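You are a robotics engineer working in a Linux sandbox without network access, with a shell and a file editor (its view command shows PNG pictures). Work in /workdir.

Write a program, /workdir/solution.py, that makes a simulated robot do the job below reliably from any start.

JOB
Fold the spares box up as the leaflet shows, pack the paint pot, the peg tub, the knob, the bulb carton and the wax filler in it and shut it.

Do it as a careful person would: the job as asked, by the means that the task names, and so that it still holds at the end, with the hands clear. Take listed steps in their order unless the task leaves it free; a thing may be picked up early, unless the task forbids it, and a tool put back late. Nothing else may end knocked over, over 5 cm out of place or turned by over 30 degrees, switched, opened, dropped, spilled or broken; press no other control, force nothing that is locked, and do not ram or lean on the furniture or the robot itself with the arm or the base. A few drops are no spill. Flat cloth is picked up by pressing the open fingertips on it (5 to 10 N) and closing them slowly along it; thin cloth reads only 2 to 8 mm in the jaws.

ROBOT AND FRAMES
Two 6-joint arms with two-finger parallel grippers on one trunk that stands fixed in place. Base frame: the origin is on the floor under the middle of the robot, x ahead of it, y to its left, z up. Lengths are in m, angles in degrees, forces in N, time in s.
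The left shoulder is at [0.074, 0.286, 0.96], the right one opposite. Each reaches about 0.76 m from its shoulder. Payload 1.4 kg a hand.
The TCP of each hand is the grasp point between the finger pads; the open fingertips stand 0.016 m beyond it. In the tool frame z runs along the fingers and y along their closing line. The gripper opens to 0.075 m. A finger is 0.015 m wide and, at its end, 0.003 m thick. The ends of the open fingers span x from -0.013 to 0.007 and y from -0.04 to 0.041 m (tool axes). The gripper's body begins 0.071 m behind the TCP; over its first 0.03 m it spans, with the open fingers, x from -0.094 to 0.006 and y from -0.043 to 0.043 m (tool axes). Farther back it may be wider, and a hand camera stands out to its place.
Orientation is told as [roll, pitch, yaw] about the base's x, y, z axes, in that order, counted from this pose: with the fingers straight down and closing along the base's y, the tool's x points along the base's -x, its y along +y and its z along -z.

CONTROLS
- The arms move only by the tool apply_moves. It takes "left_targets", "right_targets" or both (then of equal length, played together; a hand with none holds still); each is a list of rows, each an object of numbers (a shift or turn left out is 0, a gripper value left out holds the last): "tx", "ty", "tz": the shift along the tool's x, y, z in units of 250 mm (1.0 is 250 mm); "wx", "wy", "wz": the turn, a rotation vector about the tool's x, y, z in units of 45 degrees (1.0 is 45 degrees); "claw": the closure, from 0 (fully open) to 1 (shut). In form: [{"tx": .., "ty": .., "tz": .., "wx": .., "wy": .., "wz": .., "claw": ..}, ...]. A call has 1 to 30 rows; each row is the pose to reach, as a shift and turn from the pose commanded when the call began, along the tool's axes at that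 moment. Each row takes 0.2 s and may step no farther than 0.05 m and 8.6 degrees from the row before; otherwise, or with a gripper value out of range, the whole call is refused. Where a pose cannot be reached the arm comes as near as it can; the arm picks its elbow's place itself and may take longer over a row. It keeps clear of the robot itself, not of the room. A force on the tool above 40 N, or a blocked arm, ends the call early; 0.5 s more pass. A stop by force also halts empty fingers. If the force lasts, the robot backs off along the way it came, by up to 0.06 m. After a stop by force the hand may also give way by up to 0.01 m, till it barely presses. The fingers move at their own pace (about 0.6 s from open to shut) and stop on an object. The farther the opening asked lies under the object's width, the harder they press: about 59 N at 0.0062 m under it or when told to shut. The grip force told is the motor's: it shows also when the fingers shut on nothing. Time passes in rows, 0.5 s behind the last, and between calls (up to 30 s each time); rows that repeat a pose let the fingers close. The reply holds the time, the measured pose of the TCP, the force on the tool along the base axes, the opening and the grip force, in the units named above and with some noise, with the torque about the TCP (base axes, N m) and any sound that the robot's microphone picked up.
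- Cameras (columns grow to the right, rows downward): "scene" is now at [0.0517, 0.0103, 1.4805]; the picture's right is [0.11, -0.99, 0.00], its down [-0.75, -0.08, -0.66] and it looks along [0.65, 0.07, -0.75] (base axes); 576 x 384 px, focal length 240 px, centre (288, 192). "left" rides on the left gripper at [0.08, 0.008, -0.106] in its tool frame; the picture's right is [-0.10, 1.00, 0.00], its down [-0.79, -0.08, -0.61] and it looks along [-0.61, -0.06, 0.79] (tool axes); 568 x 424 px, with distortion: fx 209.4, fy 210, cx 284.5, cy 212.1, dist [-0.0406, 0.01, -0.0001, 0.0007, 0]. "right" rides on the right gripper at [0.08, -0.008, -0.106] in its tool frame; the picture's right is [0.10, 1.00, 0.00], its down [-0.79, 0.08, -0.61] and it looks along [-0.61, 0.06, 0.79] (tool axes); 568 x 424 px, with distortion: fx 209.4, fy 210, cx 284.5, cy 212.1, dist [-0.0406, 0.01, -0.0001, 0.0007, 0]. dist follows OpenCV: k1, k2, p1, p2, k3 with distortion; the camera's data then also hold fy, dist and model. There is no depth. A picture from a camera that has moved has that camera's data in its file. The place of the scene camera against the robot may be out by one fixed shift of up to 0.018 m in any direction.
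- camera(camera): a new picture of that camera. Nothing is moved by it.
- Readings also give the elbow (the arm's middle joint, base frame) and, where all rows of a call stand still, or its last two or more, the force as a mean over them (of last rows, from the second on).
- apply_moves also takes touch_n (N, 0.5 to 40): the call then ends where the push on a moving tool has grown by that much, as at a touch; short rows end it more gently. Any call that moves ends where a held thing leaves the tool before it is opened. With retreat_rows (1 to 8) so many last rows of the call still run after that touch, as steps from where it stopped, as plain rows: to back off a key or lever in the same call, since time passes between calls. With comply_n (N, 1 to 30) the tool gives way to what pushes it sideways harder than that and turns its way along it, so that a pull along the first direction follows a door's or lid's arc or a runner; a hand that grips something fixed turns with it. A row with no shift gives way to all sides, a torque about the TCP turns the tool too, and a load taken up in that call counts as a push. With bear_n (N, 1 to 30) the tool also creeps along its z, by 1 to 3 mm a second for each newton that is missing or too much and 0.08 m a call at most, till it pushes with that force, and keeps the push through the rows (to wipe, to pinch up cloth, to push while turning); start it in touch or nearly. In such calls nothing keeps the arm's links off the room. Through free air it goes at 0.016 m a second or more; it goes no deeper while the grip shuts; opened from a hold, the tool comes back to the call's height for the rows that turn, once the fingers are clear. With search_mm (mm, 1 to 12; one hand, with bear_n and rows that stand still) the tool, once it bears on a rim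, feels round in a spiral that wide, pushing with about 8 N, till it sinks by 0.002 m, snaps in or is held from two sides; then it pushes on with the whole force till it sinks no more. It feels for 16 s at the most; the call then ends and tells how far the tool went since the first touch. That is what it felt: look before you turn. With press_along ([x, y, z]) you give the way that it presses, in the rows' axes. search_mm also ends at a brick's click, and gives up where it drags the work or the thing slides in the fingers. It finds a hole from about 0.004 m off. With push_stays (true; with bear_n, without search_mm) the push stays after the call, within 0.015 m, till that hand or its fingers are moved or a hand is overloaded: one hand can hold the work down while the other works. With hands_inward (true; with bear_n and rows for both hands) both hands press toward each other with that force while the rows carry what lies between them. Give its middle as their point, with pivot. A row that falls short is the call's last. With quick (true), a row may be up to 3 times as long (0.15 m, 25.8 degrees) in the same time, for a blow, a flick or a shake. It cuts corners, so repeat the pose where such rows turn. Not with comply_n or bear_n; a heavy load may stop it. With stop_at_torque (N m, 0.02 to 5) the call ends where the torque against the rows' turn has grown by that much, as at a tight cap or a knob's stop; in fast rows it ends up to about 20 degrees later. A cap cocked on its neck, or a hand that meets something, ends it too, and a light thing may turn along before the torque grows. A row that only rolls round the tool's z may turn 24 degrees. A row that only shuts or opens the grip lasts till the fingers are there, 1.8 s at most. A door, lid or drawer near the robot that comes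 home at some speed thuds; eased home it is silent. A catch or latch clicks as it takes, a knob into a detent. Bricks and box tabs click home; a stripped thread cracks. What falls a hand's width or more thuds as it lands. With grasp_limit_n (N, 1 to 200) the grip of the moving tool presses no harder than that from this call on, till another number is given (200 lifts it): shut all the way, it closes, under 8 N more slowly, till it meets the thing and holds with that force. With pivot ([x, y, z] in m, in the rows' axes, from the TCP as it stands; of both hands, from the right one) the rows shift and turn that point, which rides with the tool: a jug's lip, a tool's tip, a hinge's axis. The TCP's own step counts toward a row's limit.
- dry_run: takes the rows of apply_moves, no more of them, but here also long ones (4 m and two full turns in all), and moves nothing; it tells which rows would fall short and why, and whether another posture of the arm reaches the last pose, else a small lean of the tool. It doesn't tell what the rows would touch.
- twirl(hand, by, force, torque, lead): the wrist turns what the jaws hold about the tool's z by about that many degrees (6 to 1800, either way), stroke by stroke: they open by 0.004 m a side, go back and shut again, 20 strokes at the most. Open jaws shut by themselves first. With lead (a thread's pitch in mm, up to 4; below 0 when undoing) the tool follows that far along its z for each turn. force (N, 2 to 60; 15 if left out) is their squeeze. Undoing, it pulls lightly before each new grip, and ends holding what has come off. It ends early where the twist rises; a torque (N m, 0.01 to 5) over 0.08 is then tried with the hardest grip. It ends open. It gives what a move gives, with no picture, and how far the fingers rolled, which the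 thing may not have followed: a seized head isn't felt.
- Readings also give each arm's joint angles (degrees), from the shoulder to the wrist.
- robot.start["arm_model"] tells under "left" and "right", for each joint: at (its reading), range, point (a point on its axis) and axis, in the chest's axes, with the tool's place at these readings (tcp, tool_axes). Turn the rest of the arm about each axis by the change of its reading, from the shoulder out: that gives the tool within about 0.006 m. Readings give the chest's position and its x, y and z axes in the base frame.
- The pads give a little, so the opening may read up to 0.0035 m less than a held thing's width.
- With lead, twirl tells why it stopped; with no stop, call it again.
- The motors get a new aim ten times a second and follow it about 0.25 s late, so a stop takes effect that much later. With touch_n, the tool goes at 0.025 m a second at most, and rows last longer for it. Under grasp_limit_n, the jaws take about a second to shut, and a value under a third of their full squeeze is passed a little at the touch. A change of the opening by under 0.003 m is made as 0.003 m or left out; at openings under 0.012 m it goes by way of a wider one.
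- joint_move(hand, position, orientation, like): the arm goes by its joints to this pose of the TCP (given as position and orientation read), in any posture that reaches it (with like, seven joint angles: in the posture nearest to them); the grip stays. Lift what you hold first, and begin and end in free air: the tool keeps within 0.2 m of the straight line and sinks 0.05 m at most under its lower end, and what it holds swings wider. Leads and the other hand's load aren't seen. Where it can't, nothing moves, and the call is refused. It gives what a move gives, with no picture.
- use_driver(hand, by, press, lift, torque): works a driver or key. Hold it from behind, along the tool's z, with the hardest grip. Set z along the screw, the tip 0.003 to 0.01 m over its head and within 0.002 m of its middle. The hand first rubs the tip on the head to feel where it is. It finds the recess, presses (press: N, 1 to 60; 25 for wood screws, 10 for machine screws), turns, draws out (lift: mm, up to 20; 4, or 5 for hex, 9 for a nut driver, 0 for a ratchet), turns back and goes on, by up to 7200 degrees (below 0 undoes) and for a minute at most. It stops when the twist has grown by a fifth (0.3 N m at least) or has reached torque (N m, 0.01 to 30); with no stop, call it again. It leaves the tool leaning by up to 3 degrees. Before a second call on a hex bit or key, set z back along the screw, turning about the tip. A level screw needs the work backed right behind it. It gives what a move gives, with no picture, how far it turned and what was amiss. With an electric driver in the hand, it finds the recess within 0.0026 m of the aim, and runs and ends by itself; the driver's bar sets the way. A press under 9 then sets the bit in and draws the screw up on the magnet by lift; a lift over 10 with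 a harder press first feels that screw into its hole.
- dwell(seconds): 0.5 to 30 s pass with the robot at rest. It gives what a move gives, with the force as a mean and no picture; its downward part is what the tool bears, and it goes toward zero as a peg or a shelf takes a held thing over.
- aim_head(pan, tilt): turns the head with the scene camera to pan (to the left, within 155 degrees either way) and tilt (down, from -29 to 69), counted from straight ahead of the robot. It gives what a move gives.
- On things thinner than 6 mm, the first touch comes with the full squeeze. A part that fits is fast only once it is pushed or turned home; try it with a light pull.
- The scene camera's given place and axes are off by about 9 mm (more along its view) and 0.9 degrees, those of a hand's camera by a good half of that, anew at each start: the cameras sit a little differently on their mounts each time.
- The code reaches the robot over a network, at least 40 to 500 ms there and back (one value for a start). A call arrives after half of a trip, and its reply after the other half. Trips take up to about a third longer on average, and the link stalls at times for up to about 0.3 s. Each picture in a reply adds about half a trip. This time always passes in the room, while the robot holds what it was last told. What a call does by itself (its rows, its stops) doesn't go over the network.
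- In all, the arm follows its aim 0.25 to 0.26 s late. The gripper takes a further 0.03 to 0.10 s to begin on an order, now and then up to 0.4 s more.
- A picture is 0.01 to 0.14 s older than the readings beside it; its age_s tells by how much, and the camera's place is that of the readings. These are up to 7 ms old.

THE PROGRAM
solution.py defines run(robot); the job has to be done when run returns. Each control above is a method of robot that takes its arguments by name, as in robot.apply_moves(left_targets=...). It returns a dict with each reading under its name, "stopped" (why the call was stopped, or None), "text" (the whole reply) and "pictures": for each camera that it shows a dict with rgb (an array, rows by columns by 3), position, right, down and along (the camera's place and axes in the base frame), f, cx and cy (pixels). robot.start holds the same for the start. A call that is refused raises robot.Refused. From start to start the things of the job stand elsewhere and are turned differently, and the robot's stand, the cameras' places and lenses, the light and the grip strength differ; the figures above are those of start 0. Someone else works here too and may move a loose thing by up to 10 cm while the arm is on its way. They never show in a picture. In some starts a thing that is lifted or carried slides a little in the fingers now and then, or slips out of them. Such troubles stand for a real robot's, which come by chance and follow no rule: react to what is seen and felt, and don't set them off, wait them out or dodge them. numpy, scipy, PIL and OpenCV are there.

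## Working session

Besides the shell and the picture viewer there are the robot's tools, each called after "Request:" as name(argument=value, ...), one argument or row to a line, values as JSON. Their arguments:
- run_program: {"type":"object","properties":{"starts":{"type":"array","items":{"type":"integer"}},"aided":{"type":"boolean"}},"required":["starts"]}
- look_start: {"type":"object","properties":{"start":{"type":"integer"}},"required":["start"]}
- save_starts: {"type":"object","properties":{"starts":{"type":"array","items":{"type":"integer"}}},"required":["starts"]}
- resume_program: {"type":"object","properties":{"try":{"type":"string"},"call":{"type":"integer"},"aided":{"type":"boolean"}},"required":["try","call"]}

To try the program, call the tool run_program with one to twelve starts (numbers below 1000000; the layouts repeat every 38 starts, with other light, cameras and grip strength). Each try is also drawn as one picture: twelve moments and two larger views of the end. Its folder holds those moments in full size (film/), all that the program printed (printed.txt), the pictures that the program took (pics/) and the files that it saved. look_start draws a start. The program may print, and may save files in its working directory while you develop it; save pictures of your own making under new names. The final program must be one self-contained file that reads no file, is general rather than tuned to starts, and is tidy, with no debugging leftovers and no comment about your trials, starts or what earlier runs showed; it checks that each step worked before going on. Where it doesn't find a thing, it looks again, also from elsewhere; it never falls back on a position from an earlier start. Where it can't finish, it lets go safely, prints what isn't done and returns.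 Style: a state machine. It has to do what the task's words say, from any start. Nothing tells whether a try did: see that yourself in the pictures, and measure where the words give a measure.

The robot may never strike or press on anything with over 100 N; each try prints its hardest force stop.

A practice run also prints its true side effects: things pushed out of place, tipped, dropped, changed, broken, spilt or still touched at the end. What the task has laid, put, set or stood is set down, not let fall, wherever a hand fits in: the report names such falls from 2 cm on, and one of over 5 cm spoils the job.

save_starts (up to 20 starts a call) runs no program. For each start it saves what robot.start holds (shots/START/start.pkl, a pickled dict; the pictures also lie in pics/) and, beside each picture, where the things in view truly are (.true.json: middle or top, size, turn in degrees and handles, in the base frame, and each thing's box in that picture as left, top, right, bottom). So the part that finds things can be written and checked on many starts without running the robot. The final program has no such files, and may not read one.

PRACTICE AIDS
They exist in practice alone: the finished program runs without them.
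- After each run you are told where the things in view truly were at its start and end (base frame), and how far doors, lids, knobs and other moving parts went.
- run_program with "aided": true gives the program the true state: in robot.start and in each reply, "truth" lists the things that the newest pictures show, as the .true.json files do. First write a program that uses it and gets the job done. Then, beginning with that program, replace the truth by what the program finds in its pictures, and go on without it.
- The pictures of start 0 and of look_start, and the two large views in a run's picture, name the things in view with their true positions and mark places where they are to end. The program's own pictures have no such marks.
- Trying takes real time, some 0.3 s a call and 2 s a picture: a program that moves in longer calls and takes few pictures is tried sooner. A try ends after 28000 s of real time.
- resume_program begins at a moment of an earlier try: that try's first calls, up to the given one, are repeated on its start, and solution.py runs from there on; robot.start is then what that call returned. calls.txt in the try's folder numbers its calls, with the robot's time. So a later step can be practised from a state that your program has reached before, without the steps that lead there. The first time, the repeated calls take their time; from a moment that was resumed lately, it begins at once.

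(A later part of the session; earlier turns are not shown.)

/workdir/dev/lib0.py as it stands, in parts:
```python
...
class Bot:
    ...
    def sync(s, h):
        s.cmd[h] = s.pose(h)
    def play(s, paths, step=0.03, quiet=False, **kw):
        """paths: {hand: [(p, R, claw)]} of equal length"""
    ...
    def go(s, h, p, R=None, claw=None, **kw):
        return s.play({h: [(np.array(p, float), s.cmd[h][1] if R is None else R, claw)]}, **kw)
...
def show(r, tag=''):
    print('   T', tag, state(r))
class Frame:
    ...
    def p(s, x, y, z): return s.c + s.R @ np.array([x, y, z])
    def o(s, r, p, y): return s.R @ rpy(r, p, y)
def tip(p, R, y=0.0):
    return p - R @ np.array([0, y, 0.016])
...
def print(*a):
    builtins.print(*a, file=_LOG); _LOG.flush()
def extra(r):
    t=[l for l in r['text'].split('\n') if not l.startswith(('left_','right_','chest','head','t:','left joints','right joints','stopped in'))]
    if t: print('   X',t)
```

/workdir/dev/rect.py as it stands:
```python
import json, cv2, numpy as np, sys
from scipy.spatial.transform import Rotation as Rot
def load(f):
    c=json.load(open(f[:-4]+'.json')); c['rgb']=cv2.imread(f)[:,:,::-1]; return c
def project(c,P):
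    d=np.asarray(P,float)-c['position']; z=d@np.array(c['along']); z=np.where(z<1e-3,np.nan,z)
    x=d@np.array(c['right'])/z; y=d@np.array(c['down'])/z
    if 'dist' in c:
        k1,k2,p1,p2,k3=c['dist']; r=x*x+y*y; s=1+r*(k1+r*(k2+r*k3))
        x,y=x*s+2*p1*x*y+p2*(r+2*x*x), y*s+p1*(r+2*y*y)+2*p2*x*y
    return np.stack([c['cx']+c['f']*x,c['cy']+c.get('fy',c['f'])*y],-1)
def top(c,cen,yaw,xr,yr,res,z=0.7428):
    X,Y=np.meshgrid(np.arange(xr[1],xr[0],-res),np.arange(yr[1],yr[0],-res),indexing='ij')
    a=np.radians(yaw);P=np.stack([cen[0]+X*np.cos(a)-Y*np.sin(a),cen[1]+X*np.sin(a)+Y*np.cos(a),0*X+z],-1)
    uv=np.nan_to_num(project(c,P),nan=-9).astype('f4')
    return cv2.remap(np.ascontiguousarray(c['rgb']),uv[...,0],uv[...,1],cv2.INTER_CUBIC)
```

View /workdir/tmp/a.png

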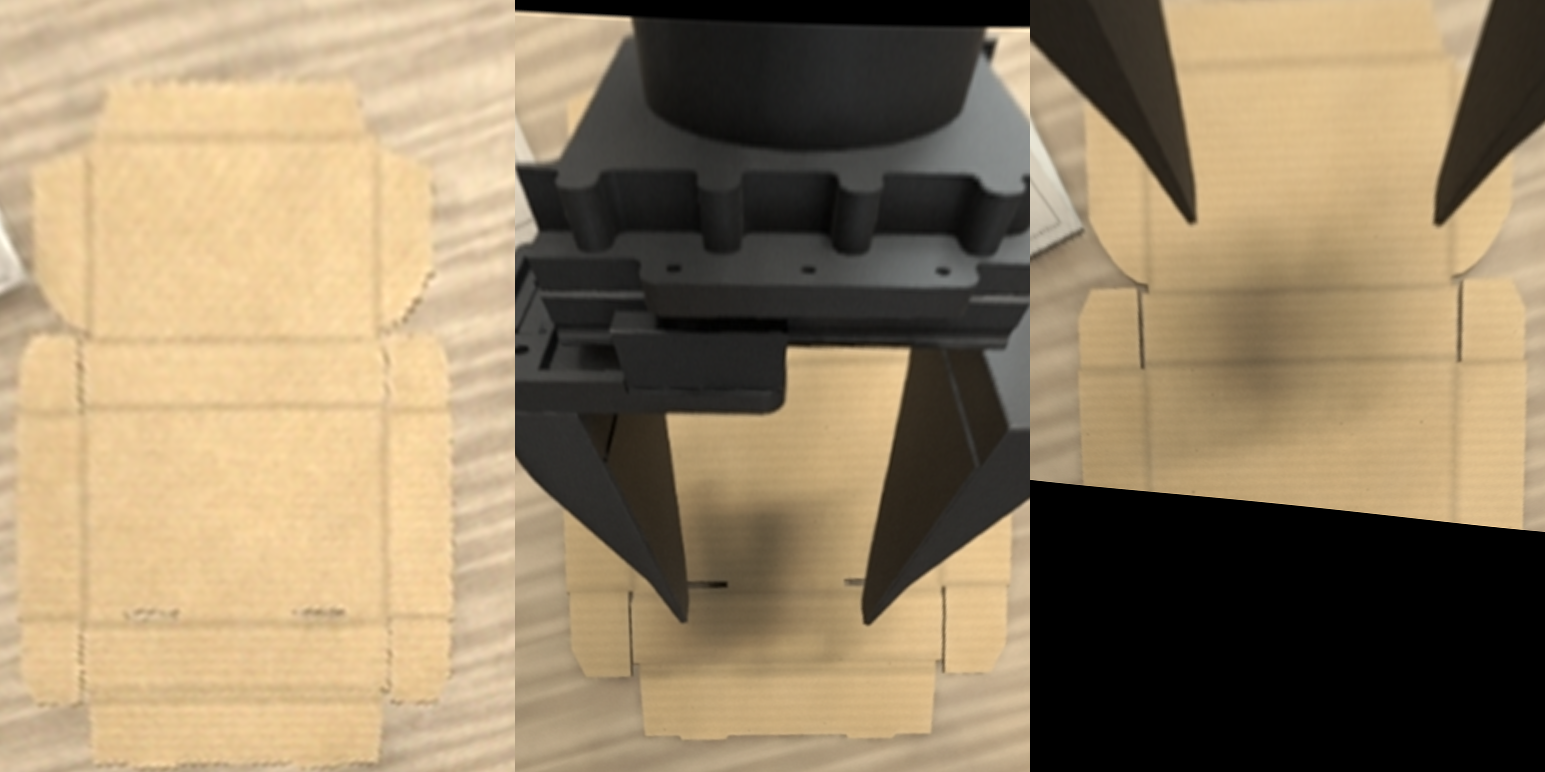

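```bash
cd /workdir
cat dev/lib0.py - > solution.py <<'E'
def run(robot):
    b = Bot(robot)
    cam=lambda c: robot.camera(camera=c)
    F=Frame(robot.start)
    robot.aim_head(pan=0,tilt=62)
    RL=F.o(-12,0,0)
    def hold(x,y,n):
        b.go('left', tip(F.p(x,y,0.05),RL), RL, claw=1,quiet=True)
        b.go('left', tip(F.p(x,y,0.02),RL), RL,quiet=True)
        b.go('left', tip(F.p(x,y,-0.02),RL), step=0.004,touch_n=4,quiet=True)
        r=b.play({'left':[(*b.cmd['left'],None)]*8},bear_n=n,push_stays=True)
    X=-0.106
    hold(X+0.003,0.05,18)
    def down(x,tilt):
        RR=F.o(tilt,0,0)
        b.go('right', tip(F.p(x,-0.172,0.04),RR,-0.0375), RR, claw=0,quiet=True)
        b.go('right', tip(F.p(x,-0.172,0.015),RR,-0.0375),quiet=True)
        r=b.go('right', tip(F.p(x,-0.172,-0.02),RR,-0.0375), step=0.004,touch_n=4)
        p0=b.cmd['right'][0].copy()
        def at(y,z,dx=0,**k):
            r=b.go('right', p0+F.R@np.array([dx,y+0.172,z]), step=0.004,**k); extra(r); return r
        return at
    at=down(X,8)
    at(-0.12,-0.002); cam('right')
    for z in (0.010,0.014,0.018,0.024): at(-0.12,z)
    at(-0.172,0.03)
    at=down(X,45)
    at(-0.15,-0.002); cam('right'); r=at(-0.138,-0.002); cam('right'); at(-0.13,-0.002)
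    at(-0.135,0.002,dx=0.05); at(-0.135,0.002,dx=0.1); cam('right')
    b.sync('left'); b.go('left',b.cmd['left'][0]+[0,0,0.03],quiet=True)
    hold(0,0.04,20)
    def arc(a,r=0.036,**k):
        a=np.radians(a); return at(-0.1065-r*np.cos(a),r*np.sin(a)+0.003,dx=0.1,**k)
    for top in (30,60,90,120):
        for a in range(15,top+1,15): arc(a,quiet=a<top-15)
        cam('right')
        for a in range(top-15,10,-15): arc(a,quiet=a<top-45)
        at(-0.165,0.008,dx=0.1)
        show(robot.dwell(seconds=5))
E
python3 dev/fake.py 7
```

```text
(no output)
```

Request:
run_program(
  starts=[7],
  aided=true,
)

```text
start 7: the program ran to its end; ended at 130 s after 80 calls; force stops 0; side effects: spares is still touched; picture: runs/014_start7/film.png
truly, at the start (base frame, m): spares box middle [0.364, 0.002, 0.741], turned -85.0 degrees; paint pot middle [0.453, -0.379, 0.77], turned -139.0 degrees; spares box inside top [0.366, 0.002, 0.743], turned -85.0 degrees; peg tub middle [0.376, -0.417, 0.765], turned -139.0 degrees; knob middle [0.396, -0.313, 0.766], turned -139.0 degrees; bulb carton middle [0.315, -0.344, 0.768], turned -131.0 degrees; wax filler middle [0.314, -0.248, 0.762], turned -144.0 degrees; spares box front wall middle [0.264, -0.008, 0.741], turned to -0.0 degrees (shut 90.0, open 0.0); spares box wall top middle [0.238, -0.01, 0.741], turned to -0.0 degrees (shut 90.0, open 0.0); spares box inner wall middle [0.211, -0.013, 0.741], turned to 0.0 degrees (shut 90.0, open 0.0); spares box right front ear middle [0.275, -0.137, 0.741], turned to -0.0 degrees (shut 90.0, open 0.0); spares board middle [0.361, -0.337, 0.746], turned -139.0 degrees; spares box left front ear middle [0.25, 0.122, 0.741], turned to -0.0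 degrees (shut 90.0, open 0.0); spares box right side middle [0.377, -0.128, 0.741], turned to 0.0 degrees (shut 90.0, open 0.0); spares box left side middle [0.352, 0.132, 0.741], turned to 0.0 degrees (shut 90.0, open 0.0); spares box back wall middle [0.464, 0.011, 0.741], turned to -0.0 degrees (shut 90.0, open 0.0)
truly, at the end (base frame, m): spares box middle [0.365, -0.001, 0.741], turned -85.0 degrees; paint pot middle [0.453, -0.379, 0.77], turned -139.0 degrees; spares box inside top [0.366, -0.001, 0.743], turned -85.0 degrees; peg tub middle [0.376, -0.417, 0.765], turned -139.0 degrees; knob middle [0.396, -0.313, 0.766], turned -139.0 degrees; bulb carton middle [0.315, -0.344, 0.768], turned -131.0 degrees; wax filler middle [0.312, -0.244, 0.762], turned -149.0 degrees; spares box right side middle [0.376, -0.131, 0.742], turned to 1.3 degrees (shut 90.0, open 0.0); spares box left side middle [0.353, 0.129, 0.741], turned to 0.0 degrees (shut 90.0, open 0.0); spares box back wall middle [0.465, 0.008, 0.741], turned to 0.0 degrees (shut 90.0, open 0.0); spares box front wall middle [0.265, -0.01, 0.742], turned to 0.0 degrees (shut 90.0, open 0.0); spares box right front ear middle [0.274, -0.139, 0.742], turned to 0.1 degrees (shut 90.0, open 0.0); spares box right back ear middle [0.475, -0.122, 0.742], turned to -0.0 degrees (shut 90.0, open 0.0); spares box left back ear middle [0.453, 0.137, 0.741], turned to 0.0 degrees (shut 90.0, open 0.0); spares box wall top middle [0.238, -0.012, 0.742], turned to 0.1 degrees (shut 90.0, open 0.0); spares box left front ear middle [0.251, 0.12, 0.742], turned to 0.0 degrees (shut 90.0, open 0.0)
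truly, parts that move: spares box front wall turns from 90 (shut) to 0 (open) degrees: -0 at the start, -0 to -0 on the way, 0 at the end; spares box wall top turns from 90 (shut) to 0 (open) degrees: -0 at the start, -0 to 0.1 on the way, 0.1 at the end; spares box inner wall turns from 90 (shut) to 0 (open) degrees: 0 at the start, 0 to 0 on the way, -0 at the end; spares box right front ear turns from 90 (shut) to 0 (open) degrees: -0 at the start, -0 to 6.2 on the way, 0.1 at the end; spares box left front ear turns from 90 (shut) to 0 (open) degrees: -0 at the start, -0 to -0 on the way, 0 at the end; spares box right side turns from 90 (shut) to 0 (open) degrees: 0 at the start, 0 to 1.3 on the way, 1.3 at the end; spares box left side turns from 90 (shut) to 0 (open) degrees: 0 at the start, 0 to 0 on the way, 0 at the end; spares box back wall turns from 90 (shut) to 0 (open) degrees: -0 at the start, -0 to -0 on the way, 0 at the end
```

```bash
cd /workdir; R=$(ls -d runs/* | tail -1); cut -c1-170 $R/log.txt
```

```text
7 l [257  46 760] lag [1 1 1] [0 0 0] F [-2  3  6] g0.0  ([0.364, 0.002, 0.742], -85.0, 0) 
21 r [ 269 -158  757] lag [0 0 0] [0 0 0] F [ 0 -1  0] g75.0 row 24 (right hand): the force on the t 
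25 r [ 268 -116  757] lag [-3 10 -2] [2 1 0] F [-1 -6  3] g75.0  RFE=2
   X ['stops so far: 2']
26 r [ 267 -117  762] lag [-2 11  6] [2 1 0] F [ 2 -2 -1] g75.0  RFE=6 RS=1
   X ['stops so far: 2']
27 r [ 266 -114  767] lag [-2  8  5] [1 0 0] F [ 0  0 -1] g75.0  RS=1
   X ['stops so far: 2']
28 r [ 268 -110  772] lag [-3  4  3] [1 1 0] F [1 1 0] g75.0  RS=1
   X ['stops so far: 2']
28 r [ 267 -109  777] lag [-2  4  4] [1 1 0] F [ 1 -1  0] g75.0  RS=1
   X ['stops so far: 2']
32 r [ 270 -159  785] lag [-1  2  2] [1 1 0] F [0 0 0] g75.0  RS=1
   X ['stops so far: 2']
36 r [ 273 -164  785] lag [0 0 0] [0 0 0] F [ 0  0 -1] g75.0 row 4 (right hand): the force on the to ([0.364, 0.001, 0.742], -85.0, 0) RS=1
38 r [ 272 -142  783] lag [-1  0  0] [0 0 0] F [1 0 1] g75.0  RS=1
   X ['stops so far: 2']
39 r [ 270 -129  782] lag [ 0 -1  1] [0 0 0] F [ 0 -2  0] g75.0  RS=1
   X ['stops so far: 2']
40 r [ 270 -121  782] lag [-1 -1  1] [0 0 0] F [ 1  0 -1] g75.0  RS=1
   X ['stops so far: 2']
43 r [ 319 -122  786] lag [ 1 -1  1] [0 0 0] F [-1  0  0] g75.0  RS=1
   X ['stops so far: 2']
47 r [ 369 -116  787] lag [ 1 -2  0] [0 0 0] F [-2  1  1] g75.0  RS=1
   X ['stops so far: 2']
53 l [360  40 758] lag [1 1 2] [ 0 -1  0] F [-4  6 15] g0.0  ([0.364, 0.001, 0.741], -85.0, 0) RS=1
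55 r [ 368 -121  795] lag [ 2 -3  2] [0 0 0] F [0 0 0] g75.0  RS=1
   X ['stops so far: 2']
56 r [ 369 -119  803] lag [ 1 -1  3] [0 0 0] F [1 0 0] g75.0  RS=1
   X ['stops so far: 2']
57 r [ 369 -121  800] lag [ 1 -3 -2] [0 0 0] F [ 0 -1  0] g75.0  RS=1
   X ['stops so far: 2']
59 r [ 372 -146  794] lag [ 0 -2 -1] [0 1 0] F [-1  0  0] g75.0  RS=1
   X ['stops so far: 2']
   T  RS=1
   X ['stops so far: 2']
   X ['stops so far: 2']
69 r [ 369 -114  811] lag [ 1 -1  2] [0 0 0] F [-1  0 -1] g75.0  RS=1
   X ['stops so far: 2']
70 r [ 367 -106  817] lag [ 2 -1  2] [0 0 0] F [0 0 0] g75.0  RS=1
   X ['stops so far: 2']
72 r [ 369 -111  816] lag [ 0 -4 -2] [0 1 0] F [-2  1  0] g75.0  RS=1
   X ['stops so far: 2']
73 r [ 370 -118  809] lag [ 0 -3 -3] [0 1 0] F [0 0 1] g75.0  RS=1
   X ['stops so far: 2']
74 r [ 370 -121  800] lag [ 0 -3 -3] [0 1 0] F [ 0 -1  1] g75.0  RS=1
   X ['stops so far: 2']
76 r [ 372 -146  794] lag [ 0 -2  0] [0 1 0] F [-1 -1  0] g75.0  RS=1
   X ['stops so far: 2']
   T  ([0.364, 0.0, 0.741], -85.0, 0) RS=1
   X ['stops so far: 2']
   X ['stops so far: 2']
   X ['stops so far: 2']
   X ['stops so far: 2']
88 r [366 -98 821] lag [ 2 -1  2] [0 0 0] F [ 2  0 -2] g75.0  RS=1
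   X ['stops so far: 2']
90 r [366 -88 822] lag [ 2 -2  2] [0 0 0] F [ 2  0 -2] g75.0  RS=1
   X ['stops so far: 2']
91 r [367 -96 822] lag [ 1 -3  1] [0 0 0] F [ 3  1 -1] g75.0  RS=1
   X ['stops so far: 2']
92 r [ 369 -104  820] lag [ 0 -4 -1] [0 1 0] F [0 1 0] g75.0  RS=1
   X ['stops so far: 2']
93 r [ 370 -112  816] lag [-1 -3 -2] [0 1 0] F [0 1 0] g75.0  ([0.365, 0.0, 0.741], -85.0, 0) RS=1
   X ['stops so far: 2']
   X ['stops so far: 2']
   X ['stops so far: 2']
98 r [ 373 -145  793] lag [ 0 -3  0] [1 1 0] F [-1  0  0] g75.0  RS=1
   X ['stops so far: 2']
   T  RS=1
   X ['stops so far: 2']
   X ['stops so far: 2']
   X ['stops so far: 2']
   X ['stops so far: 2']
   X ['stops so far: 2']
   X ['stops so far: 2']
112 r [364 -80 820] lag [ 3 -1  3] [0 0 0] F [0 0 0] g75.0  RS=1
   X ['stops so far: 2']
114 r [365 -71 821] lag [ 1 -1 -2] [0 0 0] F [0 0 1] g75.0  ([0.365, -0.001, 0.741], -85.0, 0) RS=1
   X ['stops so far: 2']
115 r [364 -77 821] lag [ 3 -4  2] [0 0 0] F [ 0  0 -1] g75.0  RS=1
   X ['stops so far: 2']
116 r [365 -88 821] lag [ 2 -2  3] [0 0 0] F [-1 -1  0] g75.0  RS=1
   X ['stops so far: 2']
117 r [367 -96 820] lag [ 2 -3  2] [0 0 0] F [ 1 -1 -1] g75.0  RS=1
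   X ['stops so far: 2']
   X ['stops so far: 2']
   X ['stops so far: 2']
   X ['stops so far: 2']
   X ['stops so far: 2']
124 r [ 372 -146  794] lag [ 0 -2 -1] [1 1 0] F [-1 -1 -1] g75.0  RS=1
   X ['stops so far: 2']
   T  RS=1
```

```bash
cd /workdir; python3 - <<'E'
import sys; sys.path.insert(0,'/workdir/dev')
from rect import *
a=cv2.imread('runs/005_start0/pics/028_left.png')[::-1,::-1][150:424,300:568]
b=cv2.imread('runs/005_start0/pics/029_scene.png')[110:384,150:418]
c=cv2.imread('runs/012_start7/pics/'+sorted(f for f in __import__('os').listdir('runs/012_start7/pics') if f.endswith('scene.png'))[-1])[80:354,230:498]
cv2.imwrite('tmp/a.png',cv2.resize(np.clip((np.hstack([a,b,c])/255.)**0.6*255,0,255).astype('uint8'),None,fx=2,fy=2,interpolation=cv2.INTER_CUBIC))
E
```

```text
(no output)
```

View /workdir/tmp/a.png

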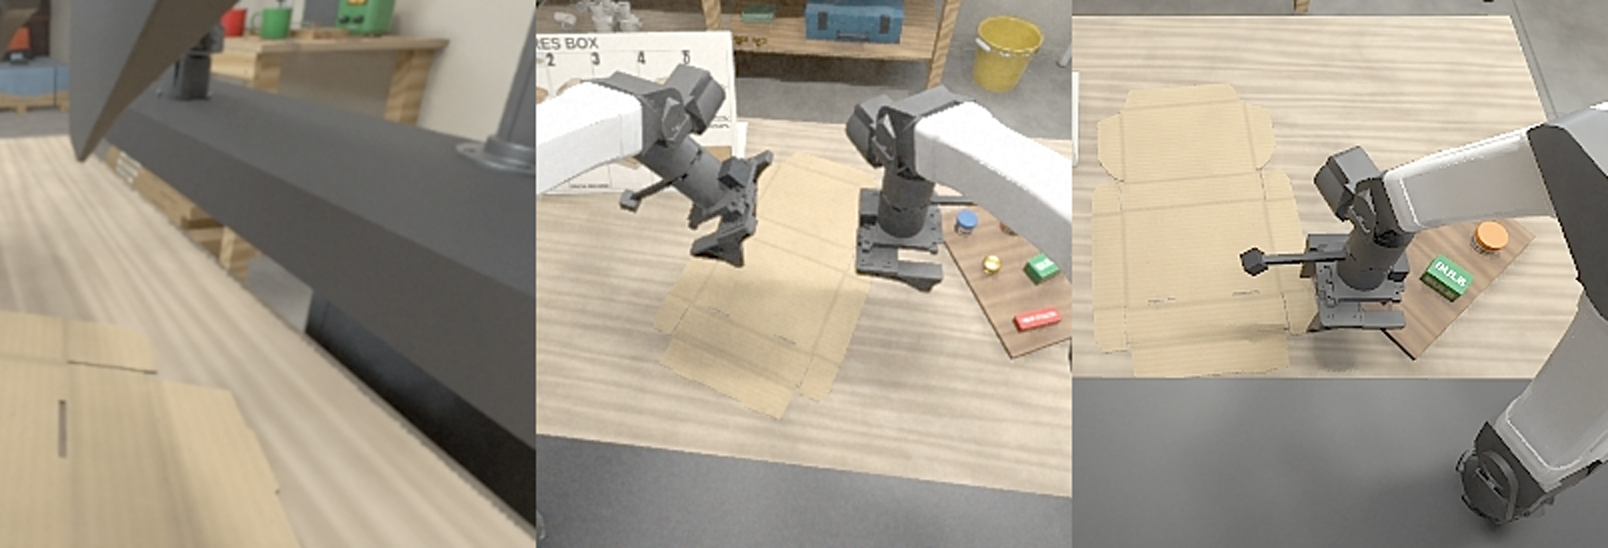

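```bash
cd /workdir; python3 - <<'E'
import sys; sys.path.insert(0,'/workdir/dev')
from rect import *
def ray(c,u,v):
    K=np.array([[c['f'],0,c['cx']],[0,c.get('fy',c['f']),c['cy']],[0,0,1]])
    x,y=cv2.undistortPoints(np.array([[[u,v]]],float),K,np.array(c.get('dist',[0]*5),float))[0,0]
    return np.array(c['along'])+x*np.array(c['right'])+y*np.array(c['down'])
h=load('runs/005_start0/pics/028_left.png'); s=load('runs/005_start0/pics/029_scene.png')
def hp(u,v): return ray(h,567-(300+u/2),423-(150+v/2))
def line(c,d): return np.array(c['position'])[[0,2]],d[[0,2]]
def X(l1,l2):
    t=np.linalg.solve(np.c_[l1[1],-l2[1]],l2[0]-l1[0]); return l1[0]+t[0]*l1[1]
ls=line(s,ray(s,150+(800-536)/2,110+466/2))
print('top edge',X(line(h,hp(530,318)),ls),X(line(h,hp(300,197)),ls))
x=X(line(h,hp(530,318)),ls)[0]
for u,v in [(530,445),(310,288)]:
    print('bottom',X(line(h,hp(u,v)),(np.array([x,0]),np.array([0,1.]))))
ims=[]
for i in range(38):
    c=load(f'shots/{i}/pics/000_scene.png'); im=top(c,(0,0),0,(0.05,0.85),(-0.55,0.55),0.005,0.74).copy()
    t=[t for t in json.load(open(f'shots/{i}/pics/000_scene.true.json'))['things'] if t['name']=='spares box'][0]
    a=np.radians(t['yaw']+90);R=np.array([[np.cos(a),-np.sin(a)],[np.sin(a),np.cos(a)]])
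    P=np.array([[-.176,.1],[-.133,.152],[.126,.152],[.25,.138],[.307,.09],[.307,-.09],[.25,-.138],[.126,-.152],[-.133,-.152],[-.176,-.1]])@R.T+t['centre'][:2]
    cv2.polylines(im,[np.c_[(0.55-P[:,1])/.005,(0.85-P[:,0])/.005].astype('i4')],True,(255,0,255))
    cv2.putText(im,str(i),(3,14),0,0.5,(255,255,0),1); ims.append(im[:160,:220])
ims+=[ims[0]*0]*4
cv2.imwrite('tmp/a.png',np.vstack([np.hstack(ims[r*7:r*7+7]) for r in range(6)])[:,:,::-1])
E
```

```text
top edge [0.15179907 0.83797935] [0.15073896 0.84478407]
bottom [0.15179907 0.77869878]
bottom [0.15179907 0.78190769]
```

View /workdir/tmp/a.png

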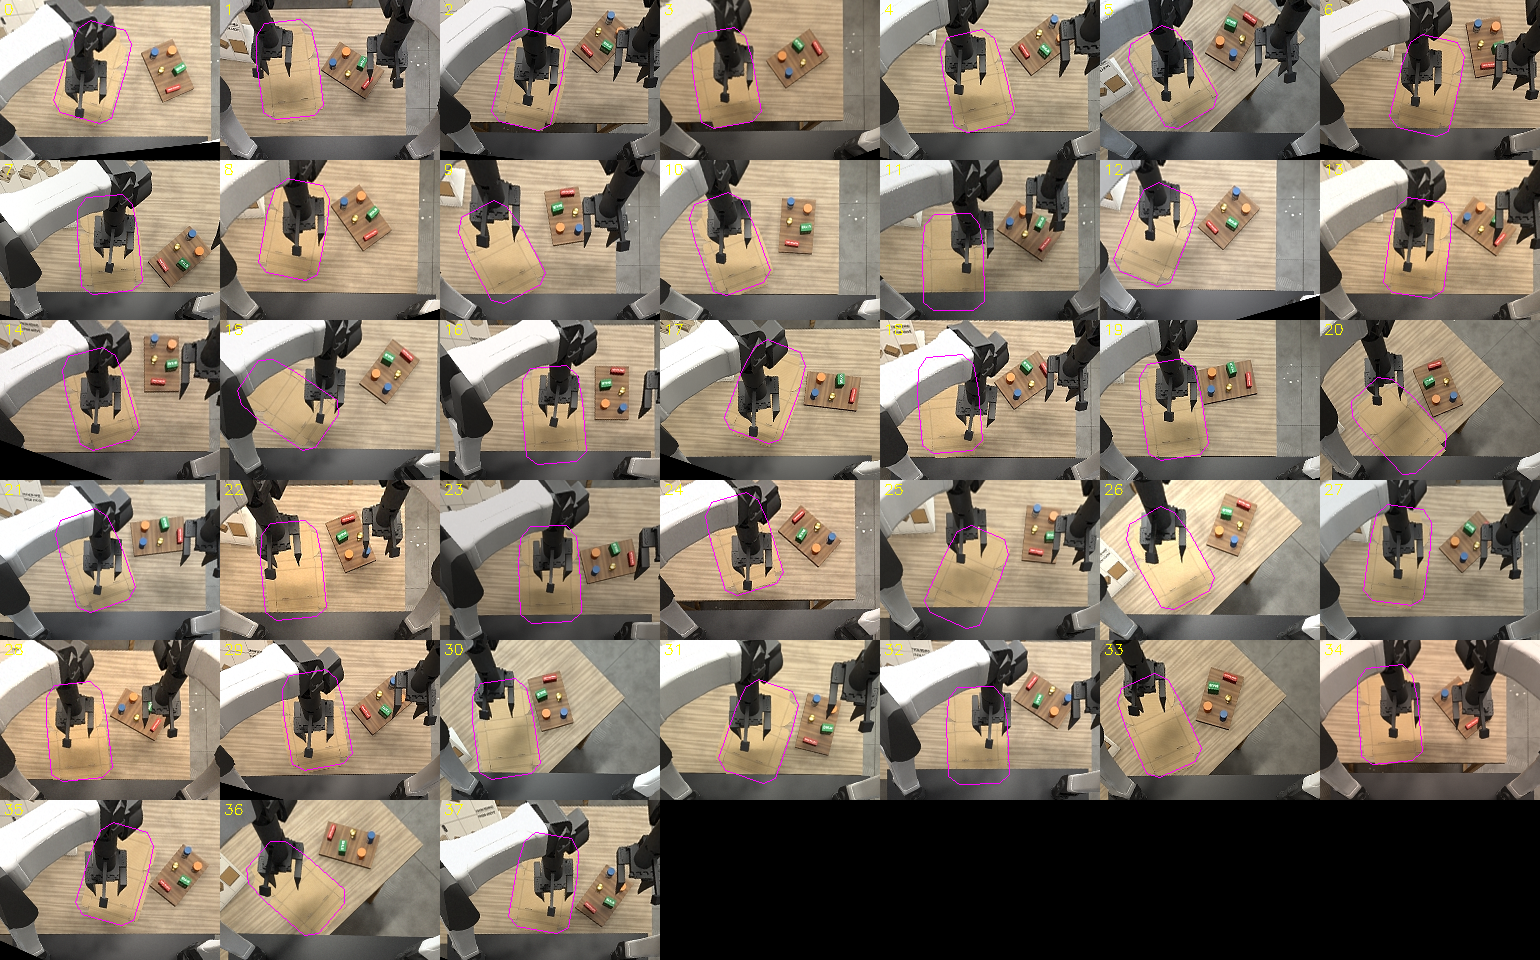

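```bash
cd /workdir; cat dev/lib0.py; ls dev runs
```

```text
import numpy as np, cv2, time, pickle, json
from scipy.spatial.transform import Rotation as Rot
R0 = np.diag([-1.0, 1.0, -1.0])
np.set_printoptions(precision=4, suppress=True, linewidth=200)
HANDS = ('left', 'right')
def rpy(r, p, y):
    return Rot.from_euler('xyz', [r, p, y], degrees=True).as_matrix() @ R0
def to_rpy(R):
    return Rot.from_matrix(R @ R0).as_euler('xyz', degrees=True)
def rot(axis, deg):
    a = np.array(axis, float); return Rot.from_rotvec(a / np.linalg.norm(a) * np.radians(deg)).as_matrix()
LIM = np.array([[-148, 173], [-88, 118], [2, 175], [-88, 88], [2, 178], [-118, 118]], float)
def ik(h, p, R):
    sg = 1 if h == 'left' else -1
    W = np.array(p) - 0.1663 * R[:, 2] - 0.044 * R[:, 0] - np.array([0.06, 0.3 * sg, 0.96])
    az = np.arctan2(W[1], W[0]); e = np.array([np.cos(az), np.sin(az), 0]); n = np.array([-e[1], e[0], 0])
    z = R[:, 2]
    pit = np.arctan2(-z[2], z @ e)
    lat = np.arcsin(np.clip(z @ n, -1, 1))
    u = e * np.cos(pit) - np.array([0, 0, 1]) * np.sin(pit)
    r, hh = W @ e - 0.02 - 0.074 * np.cos(pit), W[2] + 0.074 * np.sin(pit)
    a, b = 0.264, np.hypot(0.245, 0.06); d = np.hypot(r, hh)
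    c = (a * a + d * d - b * b) / (2 * a * d); g = (a * a + b * b - d * d) / (2 * a * b)
    if abs(c) > 1 or abs(g) > 1: return None
    q2 = np.pi / 2 - np.arctan2(hh, r) - np.arccos(c)
    q3 = np.pi / 2 + np.arctan2(0.06, 0.245) - np.arccos(g)
    q4 = pit - q2 - q3
    up = np.cross(u, n); x0 = -up; y0 = np.cross(z, x0)
    roll = np.arctan2(R[:, 0] @ y0, R[:, 0] @ x0)
    return np.degrees([-sg * az, q2, q3 + np.pi / 2, q4, np.pi / 2 + sg * lat, -sg * roll])
def margin(h, p, R):
    q = ik(h, p, R)
    return -99 if q is None else min((q - LIM[:, 0]).min(), (LIM[:, 1] - q).min(), q[2] - 16)
class Bot:
    def __init__(s, robot):
        s.r = robot; s.last = robot.start
        s.cmd = {h: s.pose(h) for h in HANDS}
    def pose(s, h):
        return np.array(s.last[h + '_position']), rpy(*s.last[h + '_orientation'])
    def sync(s, h):
        s.cmd[h] = s.pose(h)
    def play(s, paths, step=0.03, quiet=False, **kw):
        """paths: {hand: [(p, R, claw)]} of equal length"""
        cur = {h: s.cmd[h] for h in paths}; dense = {h: [] for h in paths}
        for k in range(len(next(iter(paths.values())))):
            n = 1
            for h in paths:
                p, R = paths[h][k][:2]
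                n = max(n, int(np.ceil(np.linalg.norm(p - cur[h][0]) / step - 1e-6)), int(np.ceil(np.degrees(Rot.from_matrix(cur[h][1].T @ R).magnitude()) / 8)))
            for h in paths:
                p, R, c = paths[h][k]; p = np.array(p, float); p0, Rc = cur[h]; w = Rot.from_matrix(Rc.T @ R).as_rotvec()
                for i in range(1, n + 1):
                    dense[h].append((p0 + (p - p0) * i / n, Rc @ Rot.from_rotvec(w * i / n).as_matrix(), c))
                cur[h] = (p, R)
        for h in paths:
            m = min(margin(h, p, R) for p, R, c in dense[h])
            if m < 0:
                print('UNREACHABLE', h, m, [(p, to_rpy(R), ik(h, p, R)) for p, R, c in dense[h] if margin(h, p, R) < 0][0]); raise RuntimeError('unreachable')
        N = len(next(iter(dense.values())))
        for a in range(0, N, 30):
            args = {}
            for h in paths:
                p0, Rc = s.cmd[h]; rows = []
                for p, R, c in dense[h][a:a + 30]:
                    row = dict(zip(('tx', 'ty', 'tz', 'wx', 'wy', 'wz'), map(float, np.r_[Rc.T @ (p - p0) / .25, Rot.from_matrix(Rc.T @ R).as_rotvec(degrees=True) / 45])))
                    if c is not None: row['claw'] = float(c)
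                    rows.append(row)
                args[h + '_targets'] = rows
            s.last = s.r.apply_moves(**args, **kw)
            for h in paths:
                s.cmd[h] = dense[h][a:a + 30][-1][:2]
                if s.last['stopped']: s.sync(h)
            if s.last['stopped']: break
        if not quiet:
            for h in paths:
                p, R = s.pose(h)
                print('%.0f' % s.last['t'], h[0], (p * 1000).round().astype(int), 'lag', ((s.cmd[h][0] - p) * 1000).round().astype(int), Rot.from_matrix(s.cmd[h][1] @ R.T).as_rotvec(degrees=True).round().astype(int), 'F', np.round(s.last[h + '_contact_force']).astype(int), 'g%.1f' % (1000 * s.last[h + '_finger_gap']), (s.last['stopped'] or '')[11:50], *([state(s.last)] if 'truth' in s.last else []))
        return s.last
    def go(s, h, p, R=None, claw=None, **kw):
        return s.play({h: [(np.array(p, float), s.cmd[h][1] if R is None else R, claw)]}, **kw)
SHORT={'left side':'LS','right side':'RS','left front ear':'LFE','right front ear':'RFE','left back ear':'LBE','right back ear':'RBE','front wall':'FW','wall top':'WT','inner wall':'IW','back wall':'BW','lid':'LID','left lid wing':'LW','right lid wing':'RW'}
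def tr(r):
    return {t['name']: t for t in r['truth']}
_B=[None]
def state(r):
    d = tr(r); b = d.get('spares box', {}); k = (b.get('centre'), b.get('yaw'), b.get('tilt')); out = ''
    if b and k != _B[0]: _B[0] = k; out = str(k) + ' '
    return out + ' '.join('%s=%.0f' % (SHORT.get(n[11:], n[11:]), t['now']) for n, t in sorted(d.items()) if 'now' in t and abs(t['now']) > 0.5)
def ang(r, k):
    return next((t['now'] for n, t in tr(r).items() if SHORT.get(n[11:]) == k), None)
def show(r, tag=''):
    print('   T', tag, state(r))
class Frame:
    def __init__(s, r):
        b = tr(r)['spares box']; s.a = b['yaw'] + 90; s.c = np.array([b['centre'][0], b['centre'][1], 0.74]); s.R = rot([0, 0, 1], s.a)
    def p(s, x, y, z): return s.c + s.R @ np.array([x, y, z])
    def o(s, r, p, y): return s.R @ rpy(r, p, y)
def tip(p, R, y=0.0):
    return p - R @ np.array([0, y, 0.016])
import builtins
_LOG=open('log.txt','w')
def print(*a):
    builtins.print(*a, file=_LOG); _LOG.flush()
def extra(r):
    t=[l for l in r['text'].split('\n') if not l.startswith(('left_','right_','chest','head','t:','left joints','right joints','stopped in'))]
    if t: print('   X',t)
dev:
fake.py
lib0.py
mont.py
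rect.py

runs:
003_start0
004_start0
005_start0
006_start7
007_start7
008_start7
009_start7
010_start7
011_start7
012_start7
013_start7
014_start7
```

```bash
cd /workdir; cat solution.py | sed -n '/^def run/,$p'; cat shots/14/pics/000_scene.true.json | head -c 6000
```

```text
def run(robot):
    b = Bot(robot)
    cam=lambda c: robot.camera(camera=c)
    F=Frame(robot.start)
    robot.aim_head(pan=0,tilt=62)
    RL=F.o(-12,0,0)
    def hold(x,y,n):
        b.go('left', tip(F.p(x,y,0.05),RL), RL, claw=1,quiet=True)
        b.go('left', tip(F.p(x,y,0.02),RL), RL,quiet=True)
        b.go('left', tip(F.p(x,y,-0.02),RL), step=0.004,touch_n=4,quiet=True)
        r=b.play({'left':[(*b.cmd['left'],None)]*8},bear_n=n,push_stays=True)
    X=-0.106
    hold(X+0.003,0.05,18)
    def down(x,tilt):
        RR=F.o(tilt,0,0)
        b.go('right', tip(F.p(x,-0.172,0.04),RR,-0.0375), RR, claw=0,quiet=True)
        b.go('right', tip(F.p(x,-0.172,0.015),RR,-0.0375),quiet=True)
        r=b.go('right', tip(F.p(x,-0.172,-0.02),RR,-0.0375), step=0.004,touch_n=4)
        p0=b.cmd['right'][0].copy()
        def at(y,z,dx=0,**k):
            r=b.go('right', p0+F.R@np.array([dx,y+0.172,z]), step=0.004,**k); extra(r); return r
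        return at
    at=down(X,8)
    at(-0.12,-0.002); cam('right')
    for z in (0.010,0.014,0.018,0.024): at(-0.12,z)
    at(-0.172,0.03)
    at=down(X,45)
    at(-0.15,-0.002); cam('right'); r=at(-0.138,-0.002); cam('right'); at(-0.13,-0.002)
    at(-0.135,0.002,dx=0.05); at(-0.135,0.002,dx=0.1); cam('right')
    b.sync('left'); b.go('left',b.cmd['left'][0]+[0,0,0.03],quiet=True)
    hold(0,0.04,20)
    def arc(a,r=0.036,**k):
        a=np.radians(a); return at(-0.1065-r*np.cos(a),r*np.sin(a)+0.003,dx=0.1,**k)
    for top in (30,60,90,120):
        for a in range(15,top+1,15): arc(a,quiet=a<top-15)
        cam('right')
        for a in range(top-15,10,-15): arc(a,quiet=a<top-45)
        at(-0.165,0.008,dx=0.1)
        show(robot.dwell(seconds=5))
{"time_s": 0.0, "things": [{"name": "spares box", "centre": [0.395, 0.037, 0.741], "size": [0.213, 0.153, 0.003], "yaw": -74.0, "tilt": 0, "foot_top_z": [0.74, 0.743], "box": [205, 231, 276, 303]}, {"name": "paint pot", "centre": [0.708, -0.201, 0.77], "size": [0.036, 0.036, 0.036], "yaw": -90.0, "tilt": 0, "foot_top_z": [0.752, 0.788], "box": [271, 171, 280, 182]}, {"name": "spares box inside", "top": [0.396, 0.037, 0.743], "size": [0.186, 0.116], "yaw": -74.0}, {"name": "peg tub", "centre": [0.686, -0.285, 0.765], "size": [0.042, 0.042, 0.027], "yaw": -90.0, "tilt": 0, "foot_top_z": [0.752, 0.779], "box": [291, 171, 300, 182]}, {"name": "knob", "centre": [0.621, -0.201, 0.766], "size": [0.03, 0.03, 0.028], "yaw": -90.0, "tilt": 0, "foot_top_z": [0.752, 0.78], "box": [278, 187, 286, 196]}, {"name": "bulb carton", "centre": [0.591, -0.283, 0.768], "size": [0.052, 0.034, 0.032], "yaw": -82.0, "tilt": 0, "foot_top_z": [0.752, 0.784], "box": [296, 184, 311, 199]}, {"name": "wax filler", "centre": [0.518, -0.221, 0.762], "size":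 [0.068, 0.022, 0.02], "yaw": -95.0, "tilt": 0, "foot_top_z": [0.752, 0.772], "box": [286, 205, 305, 215]}, {"name": "spares box wall top", "centre": [0.272, 0.002, 0.741], "moves": "turns", "axis": [-0.28, 0.96, 0.0], "pivot": [0.276, 0.003, 0.741], "now": -0.0, "shut_open": [90.0, 0.0], "box": [226, 274, 284, 318]}, {"name": "spares box front wall", "centre": [0.298, 0.009, 0.741], "moves": "turns", "axis": [-0.28, 0.96, 0.0], "pivot": [0.321, 0.016, 0.741], "now": -0.0, "shut_open": [90.0, 0.0], "box": [218, 263, 285, 317]}, {"name": "spares box inner wall", "centre": [0.247, -0.006, 0.741], "handles": [[0.233, -0.01, 0.741]], "moves": "turns", "axis": [-0.28, 0.96, 0.0], "pivot": [0.269, 0.001, 0.741], "now": 0.0, "shut_open": [90.0, 0.0], "box": [227, 276, 292, 332]}, {"name": "spares box left front ear", "centre": [0.26, 0.133, 0.741], "handles": [[0.241, 0.118, 0.741]], "moves": "turns", "axis": [-0.28, 0.96, 0.0], "pivot": [0.288, 0.142, 0.741], "now": -0.0, "shut_open": [90.0, 0.0], "box": [203, 303, 225, 328]}, {"name": "spares box right front ear", "centre": [0.332, -0.116, 0.741], "handles": [[0.309, -0.119, 0.741]], "moves": "turns", "axis": [-0.28, 0.96, 0.0], "pivot": [0.361, -0.109, 0.741], "now": -0.0, "shut_open": [90.0, 0.0], "box": [277, 254, 294, 275]}, {"name": "spares box left side", "centre": [0.358, 0.162, 0.741], "moves": "turns", "axis": [0.96, 0.28, 0.0], "pivot": [0.365, 0.139, 0.741], "now": 0.0, "shut_open": [90.0, 0.0], "box": [186, 264, 217, 311]}, {"name": "spares box right side", "centre": [0.431, -0.088, 0.741], "moves": "turns", "axis": [-0.96, -0.28, 0.0], "pivot": [0.424, -0.065, 0.741], "now": 0.0, "shut_open": [90.0, 0.0], "box": [254, 225, 286, 262]}, {"name": "spares box back wall", "centre": [0.491, 0.065, 0.741], "moves": "turns",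 "axis": [0.28, -0.96, 0.0], "pivot": [0.468, 0.058, 0.741], "now": -0.0, "shut_open": [90.0, 0.0]}, {"name": "spares box left back ear", "centre": [0.454, 0.189, 0.741], "handles": [[0.476, 0.186, 0.741]], "moves": "turns", "axis": [0.28, -0.96, 0.0], "pivot": [0.429, 0.183, 0.741], "now": 0.0, "shut_open": [90.0, 0.0], "box": [182, 252, 198, 271]}]}
```

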